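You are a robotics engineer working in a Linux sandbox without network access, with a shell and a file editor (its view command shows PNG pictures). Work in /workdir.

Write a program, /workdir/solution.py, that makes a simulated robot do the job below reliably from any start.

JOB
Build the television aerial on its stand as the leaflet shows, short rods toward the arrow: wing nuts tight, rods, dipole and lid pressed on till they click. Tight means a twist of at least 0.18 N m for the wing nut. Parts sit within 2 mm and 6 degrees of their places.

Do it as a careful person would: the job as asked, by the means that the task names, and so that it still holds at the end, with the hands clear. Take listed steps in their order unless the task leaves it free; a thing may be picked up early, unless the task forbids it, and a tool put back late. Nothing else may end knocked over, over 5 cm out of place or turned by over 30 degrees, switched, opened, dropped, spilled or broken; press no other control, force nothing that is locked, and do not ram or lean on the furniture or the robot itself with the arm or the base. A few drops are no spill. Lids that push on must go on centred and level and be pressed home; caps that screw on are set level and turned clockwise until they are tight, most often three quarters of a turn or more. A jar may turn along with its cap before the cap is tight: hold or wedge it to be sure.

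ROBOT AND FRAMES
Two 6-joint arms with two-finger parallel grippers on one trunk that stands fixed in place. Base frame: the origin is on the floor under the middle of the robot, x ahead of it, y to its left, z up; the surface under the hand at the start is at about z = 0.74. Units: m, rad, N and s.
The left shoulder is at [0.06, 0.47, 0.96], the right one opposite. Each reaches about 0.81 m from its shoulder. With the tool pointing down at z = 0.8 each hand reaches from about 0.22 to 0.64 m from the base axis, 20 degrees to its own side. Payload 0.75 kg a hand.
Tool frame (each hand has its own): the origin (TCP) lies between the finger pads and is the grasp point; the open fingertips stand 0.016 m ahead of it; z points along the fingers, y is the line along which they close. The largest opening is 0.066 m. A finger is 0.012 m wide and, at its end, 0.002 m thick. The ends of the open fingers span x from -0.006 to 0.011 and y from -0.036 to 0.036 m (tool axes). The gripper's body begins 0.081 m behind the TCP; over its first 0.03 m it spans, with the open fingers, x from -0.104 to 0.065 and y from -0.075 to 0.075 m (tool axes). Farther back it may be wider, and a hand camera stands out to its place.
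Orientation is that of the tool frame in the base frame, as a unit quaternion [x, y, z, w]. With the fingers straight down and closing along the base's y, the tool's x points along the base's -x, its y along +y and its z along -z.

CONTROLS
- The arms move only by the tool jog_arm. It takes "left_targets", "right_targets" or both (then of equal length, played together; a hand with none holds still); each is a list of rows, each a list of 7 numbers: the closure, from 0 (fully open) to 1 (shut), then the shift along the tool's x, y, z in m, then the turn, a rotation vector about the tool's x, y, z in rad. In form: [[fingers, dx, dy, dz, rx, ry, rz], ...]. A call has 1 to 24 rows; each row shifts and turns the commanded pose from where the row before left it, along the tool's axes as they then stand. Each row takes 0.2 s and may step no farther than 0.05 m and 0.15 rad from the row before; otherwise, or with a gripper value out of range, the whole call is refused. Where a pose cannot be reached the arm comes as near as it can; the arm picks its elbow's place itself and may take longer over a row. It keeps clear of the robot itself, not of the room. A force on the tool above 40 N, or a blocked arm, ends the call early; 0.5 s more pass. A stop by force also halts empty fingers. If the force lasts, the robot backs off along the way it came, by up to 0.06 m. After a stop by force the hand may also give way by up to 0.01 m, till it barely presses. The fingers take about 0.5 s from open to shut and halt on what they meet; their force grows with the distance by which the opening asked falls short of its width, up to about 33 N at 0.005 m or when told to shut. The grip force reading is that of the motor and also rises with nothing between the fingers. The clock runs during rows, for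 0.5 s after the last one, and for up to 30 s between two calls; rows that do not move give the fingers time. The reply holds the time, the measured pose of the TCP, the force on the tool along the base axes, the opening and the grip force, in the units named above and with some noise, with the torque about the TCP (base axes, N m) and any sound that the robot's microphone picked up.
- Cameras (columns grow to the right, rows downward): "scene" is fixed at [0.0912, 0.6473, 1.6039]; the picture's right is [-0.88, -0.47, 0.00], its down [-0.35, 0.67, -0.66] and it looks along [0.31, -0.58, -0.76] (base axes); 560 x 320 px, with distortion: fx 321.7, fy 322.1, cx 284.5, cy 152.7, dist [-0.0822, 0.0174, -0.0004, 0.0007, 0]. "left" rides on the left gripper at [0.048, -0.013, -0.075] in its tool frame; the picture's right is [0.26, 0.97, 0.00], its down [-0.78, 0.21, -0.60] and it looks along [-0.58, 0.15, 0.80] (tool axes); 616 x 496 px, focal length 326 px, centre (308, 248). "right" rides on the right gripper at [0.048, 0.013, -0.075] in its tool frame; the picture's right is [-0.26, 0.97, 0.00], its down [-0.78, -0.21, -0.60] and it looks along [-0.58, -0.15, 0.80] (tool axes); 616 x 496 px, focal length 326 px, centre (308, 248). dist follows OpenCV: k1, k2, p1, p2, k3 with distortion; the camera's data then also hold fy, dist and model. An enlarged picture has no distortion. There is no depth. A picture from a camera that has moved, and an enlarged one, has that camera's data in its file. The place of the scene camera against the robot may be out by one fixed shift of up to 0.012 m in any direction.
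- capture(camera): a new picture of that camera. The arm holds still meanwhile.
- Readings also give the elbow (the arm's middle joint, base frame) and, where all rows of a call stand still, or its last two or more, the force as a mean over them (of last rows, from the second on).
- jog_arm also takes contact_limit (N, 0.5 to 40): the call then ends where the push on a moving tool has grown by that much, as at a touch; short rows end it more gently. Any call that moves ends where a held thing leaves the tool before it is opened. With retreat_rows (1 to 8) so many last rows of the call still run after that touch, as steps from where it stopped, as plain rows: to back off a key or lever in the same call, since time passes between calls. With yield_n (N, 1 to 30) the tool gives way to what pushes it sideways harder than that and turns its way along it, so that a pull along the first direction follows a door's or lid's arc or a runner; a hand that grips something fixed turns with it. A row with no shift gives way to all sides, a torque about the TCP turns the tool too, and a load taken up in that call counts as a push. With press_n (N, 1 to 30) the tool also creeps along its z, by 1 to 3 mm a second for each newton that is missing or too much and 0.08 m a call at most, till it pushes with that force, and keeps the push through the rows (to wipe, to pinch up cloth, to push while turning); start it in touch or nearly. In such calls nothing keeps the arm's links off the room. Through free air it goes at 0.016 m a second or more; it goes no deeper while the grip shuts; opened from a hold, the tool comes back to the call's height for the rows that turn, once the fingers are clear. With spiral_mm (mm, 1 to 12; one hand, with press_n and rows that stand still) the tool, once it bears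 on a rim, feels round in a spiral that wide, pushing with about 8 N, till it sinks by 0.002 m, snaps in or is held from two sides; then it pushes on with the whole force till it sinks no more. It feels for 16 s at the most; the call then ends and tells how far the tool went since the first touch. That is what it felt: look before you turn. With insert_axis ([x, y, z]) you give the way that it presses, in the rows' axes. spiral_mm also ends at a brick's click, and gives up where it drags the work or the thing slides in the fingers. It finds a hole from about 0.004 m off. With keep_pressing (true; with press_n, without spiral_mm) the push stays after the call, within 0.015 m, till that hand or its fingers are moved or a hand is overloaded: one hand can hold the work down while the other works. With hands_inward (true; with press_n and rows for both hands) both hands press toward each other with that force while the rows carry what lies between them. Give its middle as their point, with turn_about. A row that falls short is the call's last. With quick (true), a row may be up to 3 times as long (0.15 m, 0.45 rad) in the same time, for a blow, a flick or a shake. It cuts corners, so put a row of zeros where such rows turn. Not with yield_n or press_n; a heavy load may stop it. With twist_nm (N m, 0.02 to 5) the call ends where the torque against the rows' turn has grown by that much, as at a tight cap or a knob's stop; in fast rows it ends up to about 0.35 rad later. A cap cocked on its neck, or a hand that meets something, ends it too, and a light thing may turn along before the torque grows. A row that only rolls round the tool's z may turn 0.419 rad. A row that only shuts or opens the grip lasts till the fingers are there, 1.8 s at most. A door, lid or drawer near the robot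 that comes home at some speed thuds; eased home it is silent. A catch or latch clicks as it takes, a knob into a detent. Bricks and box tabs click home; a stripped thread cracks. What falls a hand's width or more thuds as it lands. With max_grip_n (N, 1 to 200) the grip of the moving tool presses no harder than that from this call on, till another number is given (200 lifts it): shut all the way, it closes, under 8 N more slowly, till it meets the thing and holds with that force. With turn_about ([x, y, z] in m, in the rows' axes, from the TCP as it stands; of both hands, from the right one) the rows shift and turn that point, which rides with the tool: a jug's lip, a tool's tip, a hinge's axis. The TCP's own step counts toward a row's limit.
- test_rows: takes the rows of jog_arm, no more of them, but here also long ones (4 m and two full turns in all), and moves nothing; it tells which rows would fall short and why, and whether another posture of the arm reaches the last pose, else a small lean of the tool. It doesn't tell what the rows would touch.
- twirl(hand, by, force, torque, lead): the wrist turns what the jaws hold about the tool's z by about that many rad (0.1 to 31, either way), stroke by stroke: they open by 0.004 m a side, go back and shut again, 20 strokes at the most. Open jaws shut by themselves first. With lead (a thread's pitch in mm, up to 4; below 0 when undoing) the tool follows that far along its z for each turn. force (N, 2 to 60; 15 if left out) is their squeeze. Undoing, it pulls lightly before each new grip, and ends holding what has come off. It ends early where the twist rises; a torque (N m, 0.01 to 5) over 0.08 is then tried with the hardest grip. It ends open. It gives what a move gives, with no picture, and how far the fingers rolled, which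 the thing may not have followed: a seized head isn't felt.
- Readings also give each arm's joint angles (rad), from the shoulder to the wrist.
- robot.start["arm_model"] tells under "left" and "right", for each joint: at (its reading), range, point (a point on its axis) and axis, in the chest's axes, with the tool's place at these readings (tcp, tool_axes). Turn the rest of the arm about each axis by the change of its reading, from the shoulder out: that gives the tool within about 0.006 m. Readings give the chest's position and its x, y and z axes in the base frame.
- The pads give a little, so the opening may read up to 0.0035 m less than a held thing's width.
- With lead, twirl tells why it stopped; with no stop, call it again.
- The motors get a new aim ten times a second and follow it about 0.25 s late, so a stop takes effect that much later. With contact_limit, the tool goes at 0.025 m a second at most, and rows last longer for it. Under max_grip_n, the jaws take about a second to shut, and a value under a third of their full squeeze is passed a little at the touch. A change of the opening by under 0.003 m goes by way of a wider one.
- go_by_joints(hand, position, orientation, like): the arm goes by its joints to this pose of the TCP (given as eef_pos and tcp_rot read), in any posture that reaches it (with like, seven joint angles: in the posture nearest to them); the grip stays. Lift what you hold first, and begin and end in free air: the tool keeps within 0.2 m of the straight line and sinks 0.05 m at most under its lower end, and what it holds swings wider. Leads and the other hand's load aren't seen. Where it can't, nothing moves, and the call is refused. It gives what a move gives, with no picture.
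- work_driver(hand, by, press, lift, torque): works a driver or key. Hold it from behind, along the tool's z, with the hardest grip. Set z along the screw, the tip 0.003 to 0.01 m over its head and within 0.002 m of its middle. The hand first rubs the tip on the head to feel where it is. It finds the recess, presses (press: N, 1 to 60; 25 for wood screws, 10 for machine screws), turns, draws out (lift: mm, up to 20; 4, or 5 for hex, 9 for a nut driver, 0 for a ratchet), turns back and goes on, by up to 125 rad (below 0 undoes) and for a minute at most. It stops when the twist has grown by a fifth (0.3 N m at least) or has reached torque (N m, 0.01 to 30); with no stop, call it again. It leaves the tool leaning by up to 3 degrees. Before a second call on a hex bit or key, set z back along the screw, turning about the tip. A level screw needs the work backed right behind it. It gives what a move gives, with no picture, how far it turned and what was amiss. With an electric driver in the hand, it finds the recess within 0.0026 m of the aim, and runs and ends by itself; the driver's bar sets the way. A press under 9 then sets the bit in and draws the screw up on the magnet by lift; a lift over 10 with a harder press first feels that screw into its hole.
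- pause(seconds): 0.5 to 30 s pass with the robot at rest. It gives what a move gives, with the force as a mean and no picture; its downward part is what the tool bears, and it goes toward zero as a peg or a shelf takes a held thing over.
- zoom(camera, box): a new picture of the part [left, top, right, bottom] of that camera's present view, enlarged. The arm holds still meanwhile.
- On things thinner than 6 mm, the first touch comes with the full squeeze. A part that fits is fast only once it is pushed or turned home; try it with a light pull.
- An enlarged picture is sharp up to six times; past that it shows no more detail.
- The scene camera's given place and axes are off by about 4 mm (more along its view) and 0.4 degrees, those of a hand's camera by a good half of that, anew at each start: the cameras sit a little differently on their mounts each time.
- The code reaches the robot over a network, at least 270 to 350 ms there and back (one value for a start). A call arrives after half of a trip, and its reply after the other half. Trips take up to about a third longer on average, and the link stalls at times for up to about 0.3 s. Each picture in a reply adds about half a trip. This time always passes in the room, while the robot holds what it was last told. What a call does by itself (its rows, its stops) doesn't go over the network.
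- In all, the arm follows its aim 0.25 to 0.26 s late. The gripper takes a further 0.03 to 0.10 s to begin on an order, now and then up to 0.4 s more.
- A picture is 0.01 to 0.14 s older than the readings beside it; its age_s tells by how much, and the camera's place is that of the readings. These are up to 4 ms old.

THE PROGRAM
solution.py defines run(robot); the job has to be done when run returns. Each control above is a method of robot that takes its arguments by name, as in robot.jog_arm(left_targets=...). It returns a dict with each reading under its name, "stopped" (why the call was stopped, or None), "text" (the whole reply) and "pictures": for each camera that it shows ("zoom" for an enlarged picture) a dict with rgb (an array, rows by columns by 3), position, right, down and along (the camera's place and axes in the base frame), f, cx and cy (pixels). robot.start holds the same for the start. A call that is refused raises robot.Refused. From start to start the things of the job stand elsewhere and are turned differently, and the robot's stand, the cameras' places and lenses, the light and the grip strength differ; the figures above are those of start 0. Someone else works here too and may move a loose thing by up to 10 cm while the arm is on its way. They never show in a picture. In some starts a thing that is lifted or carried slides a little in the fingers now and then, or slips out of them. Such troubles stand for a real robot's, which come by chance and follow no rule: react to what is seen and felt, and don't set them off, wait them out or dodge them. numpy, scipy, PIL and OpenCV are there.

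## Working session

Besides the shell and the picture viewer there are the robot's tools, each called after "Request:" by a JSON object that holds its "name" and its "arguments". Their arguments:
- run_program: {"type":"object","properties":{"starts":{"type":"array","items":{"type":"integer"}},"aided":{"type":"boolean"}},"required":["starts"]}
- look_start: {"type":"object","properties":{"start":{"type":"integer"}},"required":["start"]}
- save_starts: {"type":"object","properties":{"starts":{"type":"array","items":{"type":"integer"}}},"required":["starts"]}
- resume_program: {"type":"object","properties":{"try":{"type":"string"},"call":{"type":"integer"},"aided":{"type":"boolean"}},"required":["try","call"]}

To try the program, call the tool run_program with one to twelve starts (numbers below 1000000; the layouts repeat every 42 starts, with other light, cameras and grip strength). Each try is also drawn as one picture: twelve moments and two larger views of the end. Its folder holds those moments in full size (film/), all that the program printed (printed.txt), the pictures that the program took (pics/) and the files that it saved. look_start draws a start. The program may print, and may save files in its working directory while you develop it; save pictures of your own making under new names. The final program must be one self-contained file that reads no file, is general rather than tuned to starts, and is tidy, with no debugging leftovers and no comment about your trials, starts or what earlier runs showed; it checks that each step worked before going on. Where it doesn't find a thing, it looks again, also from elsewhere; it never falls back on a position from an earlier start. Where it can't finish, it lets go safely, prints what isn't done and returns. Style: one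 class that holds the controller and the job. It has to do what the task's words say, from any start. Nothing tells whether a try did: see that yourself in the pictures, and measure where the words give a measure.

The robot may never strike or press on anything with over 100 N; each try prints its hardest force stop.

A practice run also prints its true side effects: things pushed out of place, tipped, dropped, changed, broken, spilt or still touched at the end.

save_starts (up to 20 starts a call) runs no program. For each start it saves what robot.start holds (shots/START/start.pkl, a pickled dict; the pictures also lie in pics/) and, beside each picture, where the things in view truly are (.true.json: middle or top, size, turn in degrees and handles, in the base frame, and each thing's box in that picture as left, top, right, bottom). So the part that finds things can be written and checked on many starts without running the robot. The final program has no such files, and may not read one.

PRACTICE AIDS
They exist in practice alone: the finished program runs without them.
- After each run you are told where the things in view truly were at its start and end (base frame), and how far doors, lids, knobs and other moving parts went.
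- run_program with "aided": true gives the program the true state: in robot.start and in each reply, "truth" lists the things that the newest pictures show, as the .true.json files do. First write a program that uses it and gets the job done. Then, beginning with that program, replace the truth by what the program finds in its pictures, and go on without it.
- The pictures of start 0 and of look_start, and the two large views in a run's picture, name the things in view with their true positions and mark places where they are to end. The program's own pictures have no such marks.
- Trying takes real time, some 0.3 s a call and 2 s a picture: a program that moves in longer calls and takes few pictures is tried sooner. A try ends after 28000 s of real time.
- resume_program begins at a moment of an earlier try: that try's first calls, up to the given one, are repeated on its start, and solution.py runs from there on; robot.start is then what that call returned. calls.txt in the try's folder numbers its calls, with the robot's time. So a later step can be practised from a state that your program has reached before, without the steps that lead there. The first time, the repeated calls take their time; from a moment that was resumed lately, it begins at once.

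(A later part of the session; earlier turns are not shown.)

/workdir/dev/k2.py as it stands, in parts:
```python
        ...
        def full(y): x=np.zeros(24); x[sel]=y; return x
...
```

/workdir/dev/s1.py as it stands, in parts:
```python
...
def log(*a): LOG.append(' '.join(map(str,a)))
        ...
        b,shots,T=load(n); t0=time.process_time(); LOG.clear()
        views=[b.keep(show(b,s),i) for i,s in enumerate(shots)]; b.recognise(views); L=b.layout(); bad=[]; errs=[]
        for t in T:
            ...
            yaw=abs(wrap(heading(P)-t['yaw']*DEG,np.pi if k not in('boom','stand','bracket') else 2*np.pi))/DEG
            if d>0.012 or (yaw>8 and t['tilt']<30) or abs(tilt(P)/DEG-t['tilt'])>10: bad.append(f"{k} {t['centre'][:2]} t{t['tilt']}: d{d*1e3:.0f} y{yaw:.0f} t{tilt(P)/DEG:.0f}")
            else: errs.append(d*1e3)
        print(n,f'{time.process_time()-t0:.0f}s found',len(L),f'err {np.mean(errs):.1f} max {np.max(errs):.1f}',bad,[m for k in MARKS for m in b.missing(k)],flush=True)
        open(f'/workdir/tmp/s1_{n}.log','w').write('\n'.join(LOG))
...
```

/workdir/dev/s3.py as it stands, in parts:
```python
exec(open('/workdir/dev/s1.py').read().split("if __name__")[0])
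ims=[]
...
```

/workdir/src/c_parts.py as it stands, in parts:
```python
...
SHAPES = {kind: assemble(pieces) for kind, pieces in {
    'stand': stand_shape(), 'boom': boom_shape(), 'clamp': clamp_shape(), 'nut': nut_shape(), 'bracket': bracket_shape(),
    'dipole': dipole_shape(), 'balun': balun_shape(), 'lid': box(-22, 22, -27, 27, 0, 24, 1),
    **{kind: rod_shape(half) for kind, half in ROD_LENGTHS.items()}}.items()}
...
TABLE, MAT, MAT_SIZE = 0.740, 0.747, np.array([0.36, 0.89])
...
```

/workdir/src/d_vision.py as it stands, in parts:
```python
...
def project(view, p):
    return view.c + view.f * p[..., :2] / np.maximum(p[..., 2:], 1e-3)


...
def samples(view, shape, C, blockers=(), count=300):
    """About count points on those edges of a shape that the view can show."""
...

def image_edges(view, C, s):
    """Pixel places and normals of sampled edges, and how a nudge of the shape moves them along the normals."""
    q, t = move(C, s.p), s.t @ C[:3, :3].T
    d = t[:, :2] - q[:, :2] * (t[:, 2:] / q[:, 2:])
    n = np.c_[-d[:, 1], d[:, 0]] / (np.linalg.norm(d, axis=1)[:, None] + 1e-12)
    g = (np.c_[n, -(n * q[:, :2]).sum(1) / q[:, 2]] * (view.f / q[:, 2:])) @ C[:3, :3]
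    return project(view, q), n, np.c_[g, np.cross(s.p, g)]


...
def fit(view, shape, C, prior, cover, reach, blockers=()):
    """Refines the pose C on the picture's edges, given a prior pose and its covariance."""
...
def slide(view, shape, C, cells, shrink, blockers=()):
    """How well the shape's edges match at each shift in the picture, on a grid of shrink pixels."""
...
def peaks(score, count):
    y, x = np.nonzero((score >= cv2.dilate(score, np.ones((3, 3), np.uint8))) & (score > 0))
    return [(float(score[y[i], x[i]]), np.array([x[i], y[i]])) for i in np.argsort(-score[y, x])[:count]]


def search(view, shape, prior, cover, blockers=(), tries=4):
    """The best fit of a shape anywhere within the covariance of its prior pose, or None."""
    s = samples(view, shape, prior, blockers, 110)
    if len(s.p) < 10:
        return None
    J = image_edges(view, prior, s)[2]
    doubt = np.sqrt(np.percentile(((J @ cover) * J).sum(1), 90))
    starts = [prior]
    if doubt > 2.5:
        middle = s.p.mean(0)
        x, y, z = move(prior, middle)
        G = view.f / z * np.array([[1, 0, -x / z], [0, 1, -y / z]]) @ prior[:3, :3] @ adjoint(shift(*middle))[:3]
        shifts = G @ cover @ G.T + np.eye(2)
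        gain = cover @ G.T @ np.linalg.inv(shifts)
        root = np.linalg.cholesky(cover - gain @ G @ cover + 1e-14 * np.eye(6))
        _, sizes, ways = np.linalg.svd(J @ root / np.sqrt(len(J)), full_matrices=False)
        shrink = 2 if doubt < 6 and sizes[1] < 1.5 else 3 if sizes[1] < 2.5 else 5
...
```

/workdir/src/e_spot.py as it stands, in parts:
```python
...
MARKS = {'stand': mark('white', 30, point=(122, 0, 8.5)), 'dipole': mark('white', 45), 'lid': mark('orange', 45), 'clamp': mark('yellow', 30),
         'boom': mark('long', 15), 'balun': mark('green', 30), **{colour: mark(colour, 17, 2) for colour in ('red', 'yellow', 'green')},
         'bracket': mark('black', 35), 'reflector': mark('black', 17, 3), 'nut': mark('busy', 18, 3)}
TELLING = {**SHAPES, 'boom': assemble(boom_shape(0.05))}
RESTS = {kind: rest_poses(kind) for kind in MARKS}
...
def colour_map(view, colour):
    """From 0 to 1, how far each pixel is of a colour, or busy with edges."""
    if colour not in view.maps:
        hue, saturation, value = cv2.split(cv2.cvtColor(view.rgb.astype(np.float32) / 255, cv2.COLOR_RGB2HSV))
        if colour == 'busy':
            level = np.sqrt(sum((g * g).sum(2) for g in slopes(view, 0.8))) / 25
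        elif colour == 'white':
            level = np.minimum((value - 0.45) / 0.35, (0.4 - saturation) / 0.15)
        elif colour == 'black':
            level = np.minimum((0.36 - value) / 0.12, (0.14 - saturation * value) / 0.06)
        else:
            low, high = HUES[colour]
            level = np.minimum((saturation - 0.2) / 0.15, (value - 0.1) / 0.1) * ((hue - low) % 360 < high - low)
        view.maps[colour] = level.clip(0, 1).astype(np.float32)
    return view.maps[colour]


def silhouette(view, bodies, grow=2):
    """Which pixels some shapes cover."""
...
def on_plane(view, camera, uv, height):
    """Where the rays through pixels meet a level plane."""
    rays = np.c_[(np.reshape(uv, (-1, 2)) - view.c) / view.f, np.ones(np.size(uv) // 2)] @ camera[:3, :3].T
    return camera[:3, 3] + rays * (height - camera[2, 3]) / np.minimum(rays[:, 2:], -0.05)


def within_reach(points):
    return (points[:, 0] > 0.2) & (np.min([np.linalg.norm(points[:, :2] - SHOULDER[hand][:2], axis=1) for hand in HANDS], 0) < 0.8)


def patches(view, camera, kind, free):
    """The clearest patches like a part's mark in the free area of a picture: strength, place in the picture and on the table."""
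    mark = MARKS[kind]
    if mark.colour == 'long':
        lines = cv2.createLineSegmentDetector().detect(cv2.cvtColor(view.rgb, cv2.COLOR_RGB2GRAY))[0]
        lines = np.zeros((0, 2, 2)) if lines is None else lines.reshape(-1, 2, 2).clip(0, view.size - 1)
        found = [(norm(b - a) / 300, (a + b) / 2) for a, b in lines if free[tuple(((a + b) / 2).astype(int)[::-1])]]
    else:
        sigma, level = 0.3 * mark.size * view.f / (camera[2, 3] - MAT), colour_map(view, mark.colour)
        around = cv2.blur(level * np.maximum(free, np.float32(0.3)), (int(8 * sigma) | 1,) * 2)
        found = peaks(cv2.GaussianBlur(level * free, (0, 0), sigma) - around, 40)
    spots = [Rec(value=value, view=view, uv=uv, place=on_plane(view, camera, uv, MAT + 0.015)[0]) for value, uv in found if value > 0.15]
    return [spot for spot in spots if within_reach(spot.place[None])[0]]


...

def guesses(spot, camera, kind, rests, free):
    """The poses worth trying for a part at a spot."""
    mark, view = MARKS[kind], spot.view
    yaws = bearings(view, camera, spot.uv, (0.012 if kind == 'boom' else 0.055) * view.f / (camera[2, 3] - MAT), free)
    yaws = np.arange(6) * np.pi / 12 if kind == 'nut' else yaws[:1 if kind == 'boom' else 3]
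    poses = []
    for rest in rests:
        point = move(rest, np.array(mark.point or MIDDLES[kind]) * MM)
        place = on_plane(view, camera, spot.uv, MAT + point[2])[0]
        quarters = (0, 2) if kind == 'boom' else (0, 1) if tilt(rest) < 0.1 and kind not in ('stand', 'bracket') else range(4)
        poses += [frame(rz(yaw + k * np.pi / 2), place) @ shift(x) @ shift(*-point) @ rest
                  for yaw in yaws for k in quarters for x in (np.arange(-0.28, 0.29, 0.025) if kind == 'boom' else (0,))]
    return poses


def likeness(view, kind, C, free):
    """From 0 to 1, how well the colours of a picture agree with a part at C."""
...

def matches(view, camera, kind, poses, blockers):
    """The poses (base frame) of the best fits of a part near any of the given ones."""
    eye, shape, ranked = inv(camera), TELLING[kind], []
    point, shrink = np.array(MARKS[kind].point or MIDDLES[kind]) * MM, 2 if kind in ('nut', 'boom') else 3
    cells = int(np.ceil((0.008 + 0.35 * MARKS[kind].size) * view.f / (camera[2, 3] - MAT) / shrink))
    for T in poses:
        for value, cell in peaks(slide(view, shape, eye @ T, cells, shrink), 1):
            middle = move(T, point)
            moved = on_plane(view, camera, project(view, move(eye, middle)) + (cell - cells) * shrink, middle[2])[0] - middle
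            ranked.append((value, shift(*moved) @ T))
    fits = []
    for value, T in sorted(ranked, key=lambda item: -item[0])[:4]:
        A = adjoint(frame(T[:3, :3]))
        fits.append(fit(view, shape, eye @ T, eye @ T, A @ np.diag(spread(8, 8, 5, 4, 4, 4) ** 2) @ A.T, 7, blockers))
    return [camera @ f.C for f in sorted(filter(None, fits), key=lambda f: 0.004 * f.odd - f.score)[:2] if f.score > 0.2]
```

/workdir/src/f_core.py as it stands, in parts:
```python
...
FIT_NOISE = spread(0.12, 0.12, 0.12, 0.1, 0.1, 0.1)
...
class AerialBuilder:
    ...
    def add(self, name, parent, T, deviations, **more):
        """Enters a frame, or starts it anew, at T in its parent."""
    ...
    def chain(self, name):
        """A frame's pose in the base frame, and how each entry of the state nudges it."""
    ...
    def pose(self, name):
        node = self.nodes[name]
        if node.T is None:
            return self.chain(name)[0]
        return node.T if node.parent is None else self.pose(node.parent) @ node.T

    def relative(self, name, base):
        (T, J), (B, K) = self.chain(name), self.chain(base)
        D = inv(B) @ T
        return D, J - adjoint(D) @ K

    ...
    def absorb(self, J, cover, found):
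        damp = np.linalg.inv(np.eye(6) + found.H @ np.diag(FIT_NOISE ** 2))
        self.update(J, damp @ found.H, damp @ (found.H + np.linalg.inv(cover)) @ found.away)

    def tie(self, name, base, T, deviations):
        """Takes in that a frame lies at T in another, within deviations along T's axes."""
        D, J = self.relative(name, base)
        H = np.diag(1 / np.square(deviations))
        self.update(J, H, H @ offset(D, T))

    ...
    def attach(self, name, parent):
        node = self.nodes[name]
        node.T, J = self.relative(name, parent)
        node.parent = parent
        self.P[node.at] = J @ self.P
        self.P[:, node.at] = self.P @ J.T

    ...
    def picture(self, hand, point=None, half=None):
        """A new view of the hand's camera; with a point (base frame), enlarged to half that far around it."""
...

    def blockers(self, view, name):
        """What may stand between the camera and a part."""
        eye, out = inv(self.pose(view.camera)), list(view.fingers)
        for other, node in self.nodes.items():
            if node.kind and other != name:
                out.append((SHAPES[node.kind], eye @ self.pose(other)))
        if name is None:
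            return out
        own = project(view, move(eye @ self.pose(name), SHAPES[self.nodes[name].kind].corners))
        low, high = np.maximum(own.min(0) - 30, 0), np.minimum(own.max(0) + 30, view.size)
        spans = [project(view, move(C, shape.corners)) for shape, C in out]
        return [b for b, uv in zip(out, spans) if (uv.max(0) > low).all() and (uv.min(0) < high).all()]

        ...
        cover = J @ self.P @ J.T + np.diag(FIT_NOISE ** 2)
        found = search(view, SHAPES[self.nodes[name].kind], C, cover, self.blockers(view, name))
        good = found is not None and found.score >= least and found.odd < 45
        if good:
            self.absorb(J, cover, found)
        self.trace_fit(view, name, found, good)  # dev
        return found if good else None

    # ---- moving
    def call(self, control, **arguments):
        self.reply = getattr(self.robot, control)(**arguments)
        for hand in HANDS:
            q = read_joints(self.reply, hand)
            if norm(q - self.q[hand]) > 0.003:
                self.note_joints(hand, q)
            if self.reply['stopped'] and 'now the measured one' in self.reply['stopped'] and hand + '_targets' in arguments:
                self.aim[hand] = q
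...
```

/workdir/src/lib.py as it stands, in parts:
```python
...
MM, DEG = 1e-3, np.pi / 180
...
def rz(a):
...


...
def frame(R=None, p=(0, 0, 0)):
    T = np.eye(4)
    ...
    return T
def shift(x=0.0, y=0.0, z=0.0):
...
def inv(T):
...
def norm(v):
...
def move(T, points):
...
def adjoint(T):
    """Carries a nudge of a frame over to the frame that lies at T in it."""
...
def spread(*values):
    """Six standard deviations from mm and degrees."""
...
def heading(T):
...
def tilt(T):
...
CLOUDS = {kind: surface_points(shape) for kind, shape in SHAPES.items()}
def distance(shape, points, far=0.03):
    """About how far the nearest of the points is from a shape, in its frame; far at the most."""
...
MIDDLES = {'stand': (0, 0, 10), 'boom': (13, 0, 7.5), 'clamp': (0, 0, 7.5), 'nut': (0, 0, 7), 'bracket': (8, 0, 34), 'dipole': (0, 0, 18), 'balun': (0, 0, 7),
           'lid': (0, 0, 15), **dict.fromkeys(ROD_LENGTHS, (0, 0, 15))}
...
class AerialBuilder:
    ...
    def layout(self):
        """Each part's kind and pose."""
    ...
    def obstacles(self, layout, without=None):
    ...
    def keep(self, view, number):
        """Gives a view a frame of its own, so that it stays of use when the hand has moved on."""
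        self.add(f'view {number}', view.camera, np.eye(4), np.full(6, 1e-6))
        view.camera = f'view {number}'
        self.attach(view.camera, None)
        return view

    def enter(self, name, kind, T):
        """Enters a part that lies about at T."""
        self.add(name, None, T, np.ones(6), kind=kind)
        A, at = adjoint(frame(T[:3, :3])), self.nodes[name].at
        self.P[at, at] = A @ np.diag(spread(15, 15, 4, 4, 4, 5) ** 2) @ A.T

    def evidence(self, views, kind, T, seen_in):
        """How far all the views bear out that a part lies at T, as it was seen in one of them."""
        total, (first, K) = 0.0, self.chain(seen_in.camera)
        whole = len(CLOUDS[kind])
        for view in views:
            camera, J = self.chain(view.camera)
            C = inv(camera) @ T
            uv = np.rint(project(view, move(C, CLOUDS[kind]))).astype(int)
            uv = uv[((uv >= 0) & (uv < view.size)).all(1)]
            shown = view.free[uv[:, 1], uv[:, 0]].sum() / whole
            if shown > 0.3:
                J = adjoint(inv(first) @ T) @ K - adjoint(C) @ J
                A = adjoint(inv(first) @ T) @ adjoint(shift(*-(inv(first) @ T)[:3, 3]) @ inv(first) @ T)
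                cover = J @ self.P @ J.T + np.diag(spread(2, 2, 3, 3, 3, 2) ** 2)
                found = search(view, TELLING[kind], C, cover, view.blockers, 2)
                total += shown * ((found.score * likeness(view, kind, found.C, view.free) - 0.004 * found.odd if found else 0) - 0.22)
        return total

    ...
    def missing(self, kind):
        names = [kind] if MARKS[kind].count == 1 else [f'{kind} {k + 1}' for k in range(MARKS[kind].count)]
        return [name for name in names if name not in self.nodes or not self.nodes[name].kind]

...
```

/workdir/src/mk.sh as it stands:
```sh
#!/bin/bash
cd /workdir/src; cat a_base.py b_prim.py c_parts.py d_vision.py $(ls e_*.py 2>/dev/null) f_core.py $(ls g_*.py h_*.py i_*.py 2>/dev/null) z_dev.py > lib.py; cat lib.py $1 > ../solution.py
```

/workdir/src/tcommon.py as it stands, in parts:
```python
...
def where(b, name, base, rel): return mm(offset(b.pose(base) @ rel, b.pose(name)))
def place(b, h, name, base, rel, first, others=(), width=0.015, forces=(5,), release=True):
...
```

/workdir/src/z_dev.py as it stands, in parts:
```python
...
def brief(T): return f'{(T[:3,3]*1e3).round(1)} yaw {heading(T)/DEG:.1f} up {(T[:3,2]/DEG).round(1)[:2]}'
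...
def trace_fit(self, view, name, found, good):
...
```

View /workdir/tmp/a.png

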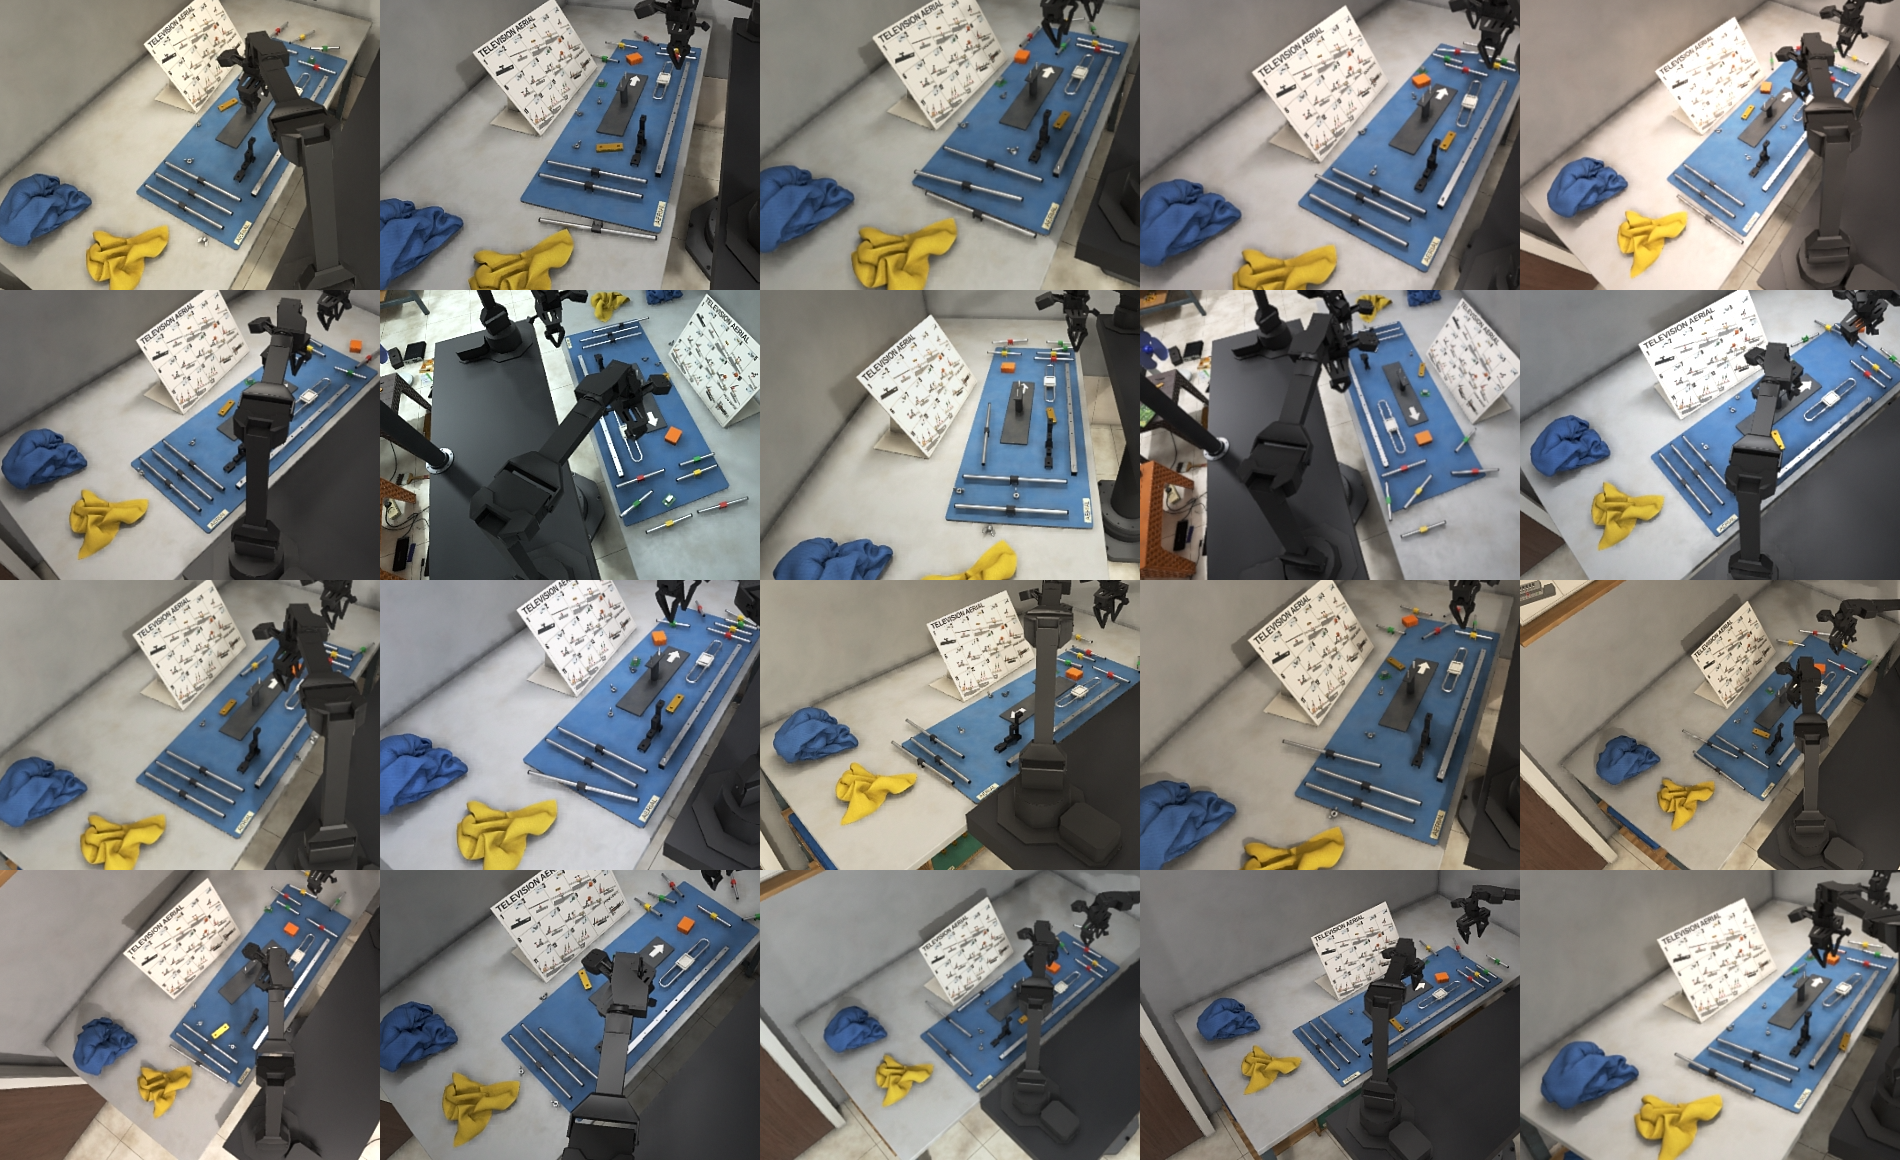

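```bash
cd /workdir; export OMP_NUM_THREADS=1 OPENBLAS_NUM_THREADS=1; python - <<'E'
import re
def sub(path, a, b):
    s=open(path).read(); assert s.count(a)==1, (path, a, s.count(a)); open(path,'w').write(s.replace(a,b))
sub('src/e_spot.py', "level = np.minimum((0.36 - value) / 0.12, (0.14 - saturation * value) / 0.06)",
    "level = np.minimum((0.46 - value) / 0.16, np.where(np.abs(hue - 212) < 25, (0.38 - saturation) / 0.12, (0.16 - saturation * value) / 0.06))")
s=open('src/e_spot.py').read()
i=s.index('def matches(')
s=s[:i]+'''def matches(view, camera, kind, poses, blockers):
    """The poses (base frame) of the best fits of a part near any of the given ones: two at most, and unlike each other."""
    eye, shape, ranked = inv(camera), TELLING[kind], []
    point, shrink = np.array(MARKS[kind].point or MIDDLES[kind]) * MM, 2 if kind in ('nut', 'boom') else 3
    cells = int(np.ceil((0.008 + 0.35 * MARKS[kind].size) * view.f / (camera[2, 3] - MAT) / shrink))
    for T in poses:
        for value, cell in peaks(slide(view, shape, eye @ T, cells, shrink), 1):
            middle = move(T, point)
            moved = on_plane(view, camera, project(view, move(eye, middle)) + (cell - cells) * shrink, middle[2])[0] - middle
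            ranked.append((value, shift(*moved) @ T))
    ranked = [T for _, T in sorted(ranked, key=lambda item: -item[0])]
    fits = []
    for T in [T for T in ranked if tilt(T) < 0.1][:3] + [T for T in ranked if tilt(T) >= 0.1][:4]:
        A = adjoint(frame(T[:3, :3]))
        found = fit(view, shape, eye @ T, eye @ T, A @ np.diag(spread(8, 8, 5, 4, 4, 4) ** 2) @ A.T, 7, overlapping(view, shape, eye @ T, blockers))
        if found and found.score > 0.2:
            fits.append((found.score * likeness(view, kind, found.C, view.free) - 0.004 * found.odd - 0.02 * (tilt(T) > 0.1), camera @ found.C))
    fits.sort(key=lambda item: -item[0])
    rivals = [T for value, T in fits[1:] if value > 0.75 * fits[0][0] and not alike(kind, T, fits[0][1])]
    return [fits[0][1]] + rivals[:1] if fits and fits[0][0] > 0.18 else []


def alike(kind, T, U):
    """Whether a part looks the same in two poses."""
    return cKDTree(move(T, SHAPES[kind].corners)).query(move(U, SHAPES[kind].corners))[0].max() < 0.006
'''
s=s.replace("        found = peaks(cv2.GaussianBlur(level * free, (0, 0), sigma) - around, 40)","        found = peaks(cv2.GaussianBlur(level * free, (0, 0), sigma) - around, 60)")
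s=s.replace("    return [spot for spot in spots if within_reach(spot.place[None])[0]]",
"    return [spot for k, spot in enumerate(spots)\n            if within_reach(spot.place[None])[0] and all(norm(spot.place - other.place) > 0.015 for other in spots[:k])]")
open('src/e_spot.py','w').write(s)

sub('src/d_vision.py', "def image_edges(", '''def overlapping(view, shape, C, bodies):
    """Those of the bodies that lie near a shape in the picture."""
    own = project(view, move(C, shape.corners))
    low, high = np.maximum(own.min(0) - 30, 0), np.minimum(own.max(0) + 30, view.size)
    spans = [project(view, move(U, other.corners)) for other, U in bodies]
    return [body for body, uv in zip(bodies, spans) if (uv.max(0) > low).all() and (uv.min(0) < high).all()]


def image_edges(''')
sub('src/d_vision.py', "    s = samples(view, shape, prior, blockers, 110)\n    if len(s.p) < 10:", "    blockers = overlapping(view, shape, prior, blockers)\n    s = samples(view, shape, prior, blockers, 110)\n    if len(s.p) < 10:")
sub('src/d_vision.py', "    if doubt > 2.5:", "    if doubt > 2.5 and tries:")
s=open('src/f_core.py').read()
i=s.index('    def blockers('); j=s.index('    # ---- moving')
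s=s[:i]+'''    def blockers(self, view, name=None):
        """All but the named part that may stand in the way of a view."""
        eye = inv(self.pose(view.camera))
        return view.fingers + [(SHAPES[kind], eye @ T) for other, (kind, T) in self.layout().items() if other != name]

    def locate(self, view, name, least=0.25, tries=4):
        """Fits a part in a view and takes the fit in if it is good. Returns the fit or None."""
        C, J = self.relative(name, view.camera)
        cover = J @ self.P @ J.T + np.diag(FIT_NOISE ** 2)
        found = search(view, SHAPES[self.nodes[name].kind], C, cover, self.blockers(view, name), tries)
        good = found is not None and found.score >= least and found.odd < 45
        if good:
            self.absorb(J, cover, found)
        self.trace_fit(view, name, found, good)  # dev
        return found if good else None

'''+s[j:]
open('src/f_core.py','w').write(s)
E
cat > src/h_seek.py <<'E'

    # ---- finding the parts
    def keep(self, view, number):
        """Gives a view a frame of its own, so that it stays of use when the hand has moved on."""
        self.add(f'view {number}', view.camera, np.eye(4), np.full(6, 1e-6))
        view.camera = f'view {number}'
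        self.attach(view.camera, None)
        return view

    def enter(self, name, kind, T):
        """Enters a part that lies about at T."""
        self.add(name, None, T, np.ones(6), kind=kind)
        A, at = adjoint(frame(T[:3, :3])), self.nodes[name].at
        self.P[at, at] = A @ np.diag(spread(30, 30, 4, 4, 4, 6) ** 2) @ A.T

    def shown(self, view, points):
        """The share of some points (base frame) that lie in the free area of a view."""
        uv = np.rint(project(view, move(inv(self.pose(view.camera)), points))).astype(int)
        uv = uv[((uv >= 0) & (uv < view.size)).all(1)]
        return view.free[uv[:, 1], uv[:, 0]].sum() / len(points)

    def weigh(self, views, kind, T, seen_in):
        """How far all the views bear out that a part lies at T, as it was seen in one of them."""
        (first, K), option = self.chain(seen_in.camera), Rec(T=T, evidence=-0.05 * (tilt(T) > 0.5), seen_in=seen_in, views=[])
        for view in views:
            shown = self.shown(view, move(T, CLOUDS[kind]))
            if shown > 0.3:
                camera, J = self.chain(view.camera)
                C = inv(camera) @ T
                J = adjoint(inv(first) @ T) @ K - adjoint(C) @ J
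                found = search(view, TELLING[kind], C, J @ self.P @ J.T + np.diag(spread(2, 2, 3, 3, 3, 2) ** 2), view.blockers, 2)
                value = found.score * likeness(view, kind, found.C, view.free) - 0.004 * found.odd if found else 0
                option.evidence += shown * (value - 0.22)
                option.views += [view] * (value > 0.25 and view is not seen_in)
        return option

    def spots(self, views, kind):
        """Where the views show something like a part's mark, first where they agree best."""
        for view in views:
            view.blockers = self.blockers(view)
            view.free = ~silhouette(view, view.blockers, 4)
        found = [patches(view, self.pose(view.camera), kind, view.free) for view in views]
        for spot in itertools.chain(*found):
            values = [max((other.value for other in others if norm(other.place - spot.place) < 0.02), default=0)
                      for view, others in zip(views, found) if self.shown(view, spot.place[None])]
            spot.rank = spot.value + (kind != 'boom') * 3 * sum(values) / (len(values) + 1)
        return sorted(itertools.chain(*found), key=lambda spot: -spot.rank)

    def missing(self, kind):
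        names = [kind] if MARKS[kind].count == 1 else [f'{kind} {k + 1}' for k in range(MARKS[kind].count)]
        return [name for name in names if name not in self.nodes or not self.nodes[name].kind]

    def accept(self, kind, option):
        """Enters a part that was found, unless all of its kind are known or another thing is in its place."""
        if self.missing(kind) and distance(SHAPES[kind], move(inv(option.T), self.obstacles(self.layout()))) > -0.002:
            name = self.missing(kind)[0]
            self.enter(name, kind, option.T)
            if kind == 'stand':
                self.tie(name, None, frame(rz(heading(option.T)), (*option.T[:2, 3], MAT)), spread(99, 99, 0.5, 0.1, 0.1, 99))
            for view in [option.seen_in] + option.views:
                self.locate(view, name, 0.25, 0 if view is option.seen_in else 3)
            log('accepted', name, round(option.evidence, 2), brief(self.pose(name)), len(option.views))  # dev
            return True
        return False

    def recognise(self, views, kinds=MARKS):
        """Enters those of the missing parts that the views show: the clear ones first, then the doubtful ones."""
        for least, patience in ((0.5, 3), (0.12, 12)):
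            for kind in filter(self.missing, kinds):
                spots, tried, doubtful, failures = self.spots(views, kind), [], [], 0
                while spots and self.missing(kind) and failures < patience + MARKS[kind].count:
                    spot = spots.pop(0)
                    view, camera = spot.view, self.pose(spot.view.camera)
                    if sum(norm(place - spot.place) < 0.02 for place in tried) > 1:
                        continue
                    tried.append(spot.place)
                    poses = matches(view, camera, kind, guesses(spot, camera, kind, view.free), view.blockers)
                    best = max((self.weigh(views, kind, T, view) for T in poses), key=lambda o: o.evidence, default=None)
                    log('  spot', kind, (spot.place[:2] * 1e3).round(), view.camera, round(spot.rank, 2), best and (round(best.evidence, 2), round(tilt(best.T) / DEG)))  # dev
                    if best and best.evidence > 0.5 and self.accept(kind, best):
                        spots = self.spots(views, kind) if self.missing(kind) else []
                    else:
                        failures += 1
                        doubtful += [best] if best and best.evidence > least else []
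                for option in sorted(doubtful, key=lambda o: -o.evidence):
                    self.accept(kind, option)

    def find_mat(self, views):
        """Finds the mat as the rectangle of its size that holds the most blue."""
        grid = np.stack(np.meshgrid(np.arange(0, 1, 0.005), np.arange(-0.8, 0.9, 0.005), [MAT], indexing='ij'), -1)[:, :, 0]
        votes, counts = np.zeros((2, *grid.shape[:2]), np.float32)
        for view in views:
            uv, free = project(view, move(inv(self.pose(view.camera)), grid)).astype(np.float32), ~silhouette(view, self.blockers(view), 4)
            votes += cv2.remap((2 * colour_map(view, 'blue') - 1) * free, uv, None, cv2.INTER_NEAREST)
            counts += cv2.remap(free.astype(np.float32), uv, None, cv2.INTER_NEAREST)
        score = cv2.blur(votes / (counts + 0.1), tuple(int(v) for v in np.rint(MAT_SIZE[::-1] / 0.005)), borderType=cv2.BORDER_CONSTANT)
        self.mat = shift(*grid[np.unravel_index(score.argmax(), score.shape)])
E
python - <<'E'
def sub(path, a, b):
    s=open(path).read(); assert s.count(a)==1, (path, a, s.count(a)); open(path,'w').write(s.replace(a,b))
sub('/workdir/src/e_spot.py','def guesses(spot, camera, kind, rests, free):','def guesses(spot, camera, kind, free):')
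sub('/workdir/src/e_spot.py','    for rest in rests:','    for rest in RESTS[kind]:')
sub('/workdir/dev/s1.py',"b.recognise(views); L=b.layout()","b.recognise(views); b.find_mat(views); L=b.layout()")
sub('/workdir/dev/s1.py',"[m for k in MARKS for m in b.missing(k)],flush","[m for k in MARKS for m in b.missing(k)],((b.mat[:2,3]-b.pose('stand')[:2,3])*1e3).round(),flush")
sub('/workdir/dev/s1.py',"if d>0.012","if d>0.02")
E
./src/mk.sh t10.py; (python dev/s1.py 0 1 2 6 7 9 > tmp/o1 2>&1 &  python dev/s1.py 10 12 13 14 16 19 > tmp/o2 2>&1; wait); cat tmp/o1 tmp/o2
```

```text
0 93s found 19 err 7.8 max 10.6 ['boom [0.331, -0.027] t0: d6 y0 t79', 'nut [0.391, 0.447] t90: d9 y19 t101', 'reflector [0.497, 0.393] t0: d46 y1 t3'] [] [-33.   0.]
1 60s found 19 err 4.5 max 5.4 ['boom [0.335, 0.013] t0: d22 y180 t85', 'reflector [0.44, 0.486] t90: d8 y42 t173'] [] [-31.   4.]
2 67s found 19 err 3.1 max 9.4 ['boom [0.285, 0.113] t0: d71 y179 t91'] [] [-33.   6.]
6 42s found 19 err 12.3 max 17.7 ['boom [0.33, 0.075] t0: d15 y179 t90', 'nut [0.738, 0.305] t0: d12 y8 t7'] [] [-32.   7.]
7 73s found 19 err 4.9 max 13.7 ['boom [0.335, 0.063] t0: d6 y180 t84', 'nut [0.542, 0.537] t90: d114 y77 t1', 'reflector [0.599, 0.207] t0: d10 y19 t176'] [] [-31.  -8.]
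9 61s found 19 err 6.8 max 12.0 ['yellow [0.6, -0.375] t12: d3 y9 t89'] [] [-30.   2.]
10 57s found 17 err 5.3 max 7.9 ['boom [0.335, 0.013] t0: d153 y0 t81', 'nut [0.286, 0.152] t42: d326 y75 t12', 'nut [0.276, 0.06] t90: d358 y18 t12', 'nut [0.613, 0.187] t0: d3 y7 t12', 'yellow [0.39, -0.358] t0: d7 y0 t90'] ['nut 2', 'nut 3'] [-32.  -1.]
12 88s found 19 err 10.1 max 17.3 ['boom [0.285, 0.062] t0: d88 y9 t163'] [] [-17.  28.]
13 68s found 16 err 13.1 max 15.4 ['boom [0.277, 0.122] t0: d126 y177 t74', 'nut [0.481, 0.584] t14: d242 y69 t2', 'reflector [0.438, 0.544] t0: d173 y2 t5', 'reflector [0.438, 0.497] t0: d151 y2 t5', 'yellow [0.331, -0.249] t0: d308 y4 t8'] ['yellow 2', 'reflector 3', 'nut 3'] [-28.  -2.]
14 44s found 19 err 3.1 max 5.8 ['boom [0.335, -0.037] t0: d5 y0 t85', 'reflector [0.517, 0.413] t0: d9 y41 t177', 'red [0.633, -0.501] t0: d3 y0 t10'] [] [-31.   3.]
16 63s found 18 err 9.2 max 11.7 ['boom [0.335, -0.087] t0: d41 y2 t72', 'reflector [0.444, 0.251] t0: d66 y2 t3', 'red [0.5, -0.654] t0: d5 y0 t90'] ['reflector 3'] [-32.   7.]
19 53s found 18 err 9.3 max 16.9 ['boom [0.335, 0.063] t0: d16 y179 t86', 'clamp [0.295, 0.205] t20: d9000 y81 t0', 'red [0.39, -0.261] t0: d13 y1 t14', 'yellow [0.57, -0.308] t0: d13 y1 t16'] ['clamp'] [-32.  -2.]
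```

```bash
cd /workdir; export OMP_NUM_THREADS=1 OPENBLAS_NUM_THREADS=1; python - <<'E'
def sub(path, a, b):
    s=open(path).read(); assert s.count(a)==1, (path, a, s.count(a)); open(path,'w').write(s.replace(a,b))
s=open('src/e_spot.py').read()
i=s.index('    fits = []\n    for T in [T for T in ranked')
s=s[:i]+'''    best = []
    for starts in ([T for T in ranked if tilt(T) < 0.1], [T for T in ranked if tilt(T) >= 0.1]):
        fits = []
        for T in starts[:4]:
            A = adjoint(frame(T[:3, :3]))
            found = fit(view, shape, eye @ T, eye @ T, A @ np.diag(spread(8, 8, 5, 4, 4, 4) ** 2) @ A.T, 7, overlapping(view, shape, eye @ T, blockers))
            if found and found.score > 0.2:
                fits.append((found.score * likeness(view, kind, found.C, view.free) - 0.004 * found.odd, camera @ found.C))
        best += sorted(fits, key=lambda item: -item[0])[:1]
    return [T for value, T in best if value > max(0.18, 0.85 * best[0][0])]
'''
s=s.replace("The poses (base frame) of the best fits of a part near any of the given ones: two at most, and unlike each other.","The poses (base frame) of the best upright and the best other fit of a part near any of the given ones.")
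s=s.replace("def guesses(spot, camera, kind, free):","def guesses(spot, camera, kind, rests, free):").replace("    for rest in RESTS[kind]:","    for rest in rests:")
open('src/e_spot.py','w').write(s)
sub('src/h_seek.py',"guesses(spot, camera, kind, view.free)","guesses(spot, camera, kind, RESTS[kind][:1 if kind == 'boom' and least > 0.4 else None], view.free)")
sub('src/h_seek.py',"Rec(T=T, evidence=-0.05 * (tilt(T) > 0.5), seen_in","Rec(T=T, evidence=0.0, seen_in")
sub('src/h_seek.py',"if found else 0\n","if found else 0\n                value *= 1 if tilt(T) < 0.5 else 0.9 if tilt(T) < 2 else 0.8\n")
sub('src/h_seek.py',"best = max((self.weigh(views, kind, T, view) for T in poses), key=lambda o: o.evidence, default=None)","options = [self.weigh(views, kind, T, view) for T in poses]\n                    best = max(options, key=lambda o: o.evidence, default=None)")
sub('src/h_seek.py',"best and (round(best.evidence, 2), round(tilt(best.T) / DEG)))","[(round(o.evidence, 2), round(tilt(o.T) / DEG)) for o in options])")
E
cat > dev/s1all.sh <<'E'
cd /workdir; export OMP_NUM_THREADS=1 OPENBLAS_NUM_THREADS=1; ./src/mk.sh t10.py; python dev/s1.py 0 1 2 6 7 9 > tmp/o1 2>&1 &  python dev/s1.py 10 12 13 14 16 19 > tmp/o2 2>&1; wait; cat tmp/o1 tmp/o2
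E
bash dev/s1all.sh; cat tmp/s1_13.log
```

```text
0 95s found 18 err 8.2 max 11.4 ['boom [0.331, -0.027] t0: d7 y0 t10', 'nut [0.391, 0.447] t90: d276 y30 t3', 'reflector [0.497, 0.393] t0: d48 y0 t3'] ['nut 3'] [-32.   2.]
1 66s found 19 err 3.1 max 7.3 ['reflector [0.44, 0.486] t90: d5 y3 t7'] [] [-31.   7.]
2 68s found 19 err 2.3 max 8.1 [] [] [-31.   5.]
6 53s found 19 err 14.6 max 19.5 ['balun [0.441, -0.345] t0: d20 y1 t0', 'red [0.59, -0.423] t0: d23 y5 t5', 'yellow [0.412, -0.413] t0: d21 y1 t5', 'yellow [0.561, -0.298] t0: d21 y1 t2', 'green [0.582, -0.255] t0: d21 y1 t1'] [] [-32.   7.]
7 84s found 19 err 5.8 max 14.8 ['nut [0.542, 0.537] t90: d113 y76 t1'] [] [-31.  -9.]
9 79s found 19 err 8.1 max 9.4 ['yellow [0.6, -0.375] t12: d8 y9 t89', 'green [0.627, -0.269] t180: d11 y1 t1'] [] [-32.   7.]
10 49s found 17 err 10.3 max 15.9 ['nut [0.286, 0.152] t42: d327 y81 t4', 'nut [0.276, 0.06] t90: d361 y12 t4'] ['nut 2', 'nut 3'] [-32.   1.]
12 88s found 19 err 10.0 max 17.4 [] [] [-17.  28.]
13 78s found 18 err 17.3 max 19.6 ['nut [0.481, 0.584] t14: d248 y68 t1', 'reflector [0.438, 0.544] t0: d181 y2 t7', 'reflector [0.438, 0.497] t0: d158 y2 t7'] ['nut 3'] [-28.  -3.]
14 49s found 19 err 3.2 max 6.1 [] [] [-32.   3.]
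16 71s found 19 err 6.6 max 10.9 [] [] [-31.   6.]
19 73s found 18 err 8.3 max 13.6 ['clamp [0.295, 0.205] t20: d9000 y81 t0', 'red [0.39, -0.261] t0: d12 y1 t14'] ['clamp'] [-33.  -2.]
  spot stand [462.  -8.] view 0 1.93 [(np.float64(1.23), 4)]
accepted stand 1.23 [469.5 111.7 747.3] yaw -90.8 up [ 0. -0.] 4
  spot dipole [363. -30.] view 6 1.88 [(np.float64(0.61), 3)]
accepted dipole 0.61 [362.9 -31.2 746.5] yaw -0.5 up [ 0.4 -1.6] 3
  spot lid [ 609. -275.] view 6 2.23 [(np.float64(2.25), 0), (np.float64(1.58), 180)]
accepted lid 2.25 [ 609.7 -276.2  745.7] yaw -40.4 up [-0.1 -0.3] 4
  spot clamp [ 614. -367.] view 7 1.92 [(np.float64(-0.43), 84)]
  spot clamp [ 617. -377.] view 6 1.91 []
  spot clamp [ 345. -254.] view 10 1.61 []
  spot clamp [ 345. -255.] view 8 1.55 [(np.float64(-0.13), 90)]
  spot boom [293. 201.] view 2 1.41 [(np.float64(0.0), 4)]
  spot boom [260. 436.] view 2 0.94 [(np.float64(-0.05), 2)]
  spot boom [260. -84.] view 6 0.93 [(np.float64(-0.14), 14)]
  spot boom [ 258. -114.] view 8 0.91 [(np.float64(-0.11), 7)]
  spot balun [ 659. -198.] view 9 1.66 []
  spot balun [ 658. -194.] view 7 1.56 [(np.float64(-0.13), 115)]
  spot balun [ 362. -352.] view 9 1.46 []
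  spot balun [ 363. -348.] view 7 1.45 [(np.float64(-0.13), 1), (np.float64(-0.17), 122)]
  spot red [ 455. -444.] view 11 2.23 [(np.float64(0.86), 1), (np.float64(0.35), 91)]
accepted red 1 0.86 [ 451.2 -442.1  736.2] yaw -27.4 up [-1.4 -1.1] 5
  spot red [ 484. -243.] view 6 2.14 [(np.float64(1.1), 1), (np.float64(0.48), 89)]
accepted red 2 1.1 [ 485.2 -241.   746.2] yaw -26.2 up [-0.1 -0.1] 4
  spot yellow [ 614. -374.] view 9 2.05 [(np.float64(0.54), 5), (np.float64(0.32), 93)]
accepted yellow 1 0.54 [ 615.7 -377.4  738.9] yaw -94.5 up [-4.9  6.8] 4
  spot yellow [ 345. -256.] view 8 1.98 [(np.float64(0.46), 8), (np.float64(0.21), 176)]
  spot yellow [ 345. -256.] view 10 1.95 [(np.float64(0.51), 2), (np.float64(0.31), 90)]
accepted yellow 2 0.51 [ 345.9 -258.1  747.3] yaw -91.0 up [0.1 1.5] 2
  spot green [ 358. -353.] view 8 2.08 [(np.float64(0.36), 2), (np.float64(0.2), 83)]
  spot green [ 362. -353.] view 9 2.08 [(np.float64(0.31), 1), (np.float64(0.24), 89)]
  spot green [ 658. -195.] view 6 2.01 [(np.float64(0.4), 0), (np.float64(0.21), 88)]
  spot green [ 659. -195.] view 7 2.0 [(np.float64(0.42), 2)]
  spot green [563.  61.] view 7 1.22 []
  spot bracket [586. 449.] view 4 1.13 []
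  spot bracket [590. 440.] view 3 1.1 []
  spot bracket [ 320. -680.] view 8 1.1 []
  spot bracket [ 378. -351.] view 9 1.07 []
  spot reflector [ 375. -335.] view 7 1.59 []
  spot reflector [ 378. -343.] view 9 1.53 []
  spot reflector [ 450. -690.] view 10 1.48 [(np.float64(0.27), 1), (np.float64(0.07), 178)]
  spot reflector [ 454. -687.] view 11 1.45 [(np.float64(0.22), 3), (np.float64(0.11), 93)]
  spot reflector [570.  63.] view 6 1.43 []
  spot reflector [ 488. -689.] view 10 1.41 [(np.float64(0.23), 6), (np.float64(0.17), 83)]
  spot nut [461. 439.] view 2 1.58 [(np.float64(-0.41), 100)]
  spot nut [449. 448.] view 4 1.54 [(np.float64(-0.5), 4)]
  spot nut [ 601. -191.] view 9 1.41 [(np.float64(-0.45), 86)]
  spot nut [323. 518.] view 4 1.4 [(np.float64(-0.25), 3), (np.float64(-0.49), 171)]
  spot nut [ 603. -186.] view 7 1.38 [(np.float64(-0.39), 3), (np.float64(-0.47), 176)]
  spot nut [331. 505.] view 2 1.37 []
  spot clamp [584. -10.] view 7 1.54 [(np.float64(1.14), 11)]
accepted clamp 1.14 [565.    3.  746.4] yaw -29.2 up [-4.  -1.5] 2
  spot boom [294. 189.] view 2 1.41 [(np.float64(0.66), 5), (np.float64(0.46), 86)]
accepted boom 0.66 [299.8 131.3 746.7] yaw -91.4 up [-5.  -1.2] 3
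  spot balun [ 657. -198.] view 9 1.66 []
  spot balun [ 657. -194.] view 7 1.56 [(np.float64(-0.13), 115)]
  spot balun [ 361. -352.] view 9 1.46 []
  spot balun [ 361. -349.] view 7 1.45 [(np.float64(-0.12), 2), (np.float64(-0.14), 122)]
  spot balun [562.  64.] view 6 0.89 [(np.float64(1.19), 1)]
accepted balun 1.19 [577.2  77.5 747.5] yaw -46.5 up [-2.   0.9] 4
  spot green [ 359. -349.] view 8 2.08 [(np.float64(0.34), 2)]
  spot green [ 364. -349.] view 9 2.08 [(np.float64(0.32), 1), (np.float64(0.23), 91)]
  spot green [ 658. -188.] view 6 2.01 [(np.float64(0.32), 3), (np.float64(0.2), 87)]
  spot green [ 660. -188.] view 7 2.01 [(np.float64(0.42), 2), (np.float64(0.04), 179)]
accepted green 1 0.42 [ 667.8 -192.4  742.1] yaw -103.7 up [-9.6  5.5] 2
accepted green 2 0.34 [ 357.2 -350.2  737.8] yaw 9.4 up [2.9 0.9] 2
  spot bracket [602. 441.] view 4 1.42 []
  spot bracket [587. 433.] view 1 1.36 []
  spot bracket [382. 390.] view 5 1.31 []
  spot bracket [371. 378.] view 2 1.24 []
  spot bracket [ 325. -676.] view 8 1.09 []
  spot bracket [364. 307.] view 2 1.09 [(np.float64(0.33), 5)]
  spot bracket [374. 319.] view 1 1.06 [(np.float64(0.33), 4)]
  spot bracket [ 326. -688.] view 11 1.03 []
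  spot bracket [359. 539.] view 2 1.01 []
  spot bracket [ 766. -684.] view 11 0.99 []
  spot bracket [ 536. -685.] view 10 0.98 []
  spot bracket [ 735. -684.] view 11 0.97 []
  spot bracket [466. 553.] view 4 0.97 []
accepted bracket 0.33 [365.9 338.5 735. ] yaw -90.5 up [-4.4 -1.2] 1
  spot reflector [ 455. -684.] view 10 1.48 [(np.float64(0.27), 1), (np.float64(0.07), 178)]
  spot reflector [ 459. -681.] view 11 1.45 [(np.float64(0.21), 3), (np.float64(0.12), 86)]
  spot reflector [ 493. -683.] view 10 1.41 [(np.float64(0.23), 6), (np.float64(0.16), 83)]
  spot reflector [ 483. -681.] view 11 1.39 [(np.float64(0.26), 1), (np.float64(0.19), 89)]
  spot reflector [586. 447.] view 1 1.34 [(np.float64(0.37), 4), (np.float64(0.16), 90)]
  spot reflector [586. 440.] view 3 1.33 [(np.float64(0.42), 7), (np.float64(0.18), 95)]
  spot reflector [365. 544.] view 5 1.31 []
  spot reflector [509. 580.] view 5 1.28 [(np.float64(-0.11), 1), (np.float64(-0.2), 89)]
  spot reflector [ 653. -682.] view 11 1.25 [(np.float64(0.12), 6), (np.float64(0.1), 174)]
  spot reflector [512. 582.] view 4 1.22 []
  spot reflector [364. 541.] view 2 1.21 []
  spot reflector [ 572. -684.] view 10 1.2 [(np.float64(0.2), 1), (np.float64(0.12), 177)]
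  spot reflector [ 680. -682.] view 11 1.17 [(np.float64(0.14), 5), (np.float64(0.11), 86)]
  spot reflector [ 384. -343.] view 10 1.17 [(np.float64(-0.28), 4)]
  spot reflector [ 548. -684.] view 10 1.17 [(np.float64(0.22), 7), (np.float64(0.18), 83)]
accepted reflector 1 0.42 [588.1 436.3 751.3] yaw -88.2 up [-4.9  5.4] 1
accepted reflector 2 0.27 [ 446.6 -679.9  748.3] yaw -91.6 up [ 2.7 -1.9] 1
accepted reflector 3 0.12 [ 644.9 -687.   741.4] yaw -92.2 up [5.1 8.1] 0
  spot nut [553. 160.] view 0 1.6 [(np.float64(0.93), 4)]
accepted nut 1 0.93 [556.6 163.4 747.1] yaw 87.9 up [-2.4 -1.6] 3
  spot nut [518. 338.] view 3 1.59 [(np.float64(1.19), 3), (np.float64(0.24), 172)]
accepted nut 2 1.19 [515.1 338.7 743.2] yaw 8.8 up [-1.2 -0.8] 3
  spot nut [324. 503.] view 2 1.39 []
  spot nut [332. 507.] view 5 1.38 [(np.float64(-0.43), 176)]
  spot nut [582. 509.] view 1 1.34 [(np.float64(-0.41), 2), (np.float64(-0.31), 92)]
  spot nut [587. 501.] view 5 1.34 [(np.float64(-0.15), 8), (np.float64(-0.07), 176)]
  spot nut [322. 557.] view 4 1.32 [(np.float64(-0.31), 3), (np.float64(-0.21), 176)]
  spot nut [331. 553.] view 5 1.31 [(np.float64(-0.23), 173)]
  spot nut [441. 505.] view 4 1.28 [(np.float64(-0.26), 3)]
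  spot nut [470. 505.] view 5 1.27 [(np.float64(-0.23), 5), (np.float64(-0.17), 174)]
  spot nut [481. 505.] view 4 1.26 [(np.float64(-0.14), 5), (np.float64(-0.31), 178)]
  spot nut [429. 504.] view 5 1.26 [(np.float64(-0.19), 7), (np.float64(-0.41), 177)]
  spot nut [486. 555.] view 4 1.25 [(np.float64(0.02), 6), (np.float64(-0.23), 174)]
  spot nut [443. 555.] view 4 1.23 [(np.float64(-0.15), 5)]
  spot nut [470. 551.] view 5 1.23 [(np.float64(-0.22), 1), (np.float64(-0.24), 177)]
  spot nut [430. 551.] view 5 1.22 [(np.float64(-0.19), 5), (np.float64(-0.38), 176)]
  spot nut [740. 291.] view 5 1.22 [(np.float64(-0.18), 2), (np.float64(-0.31), 99)]
```

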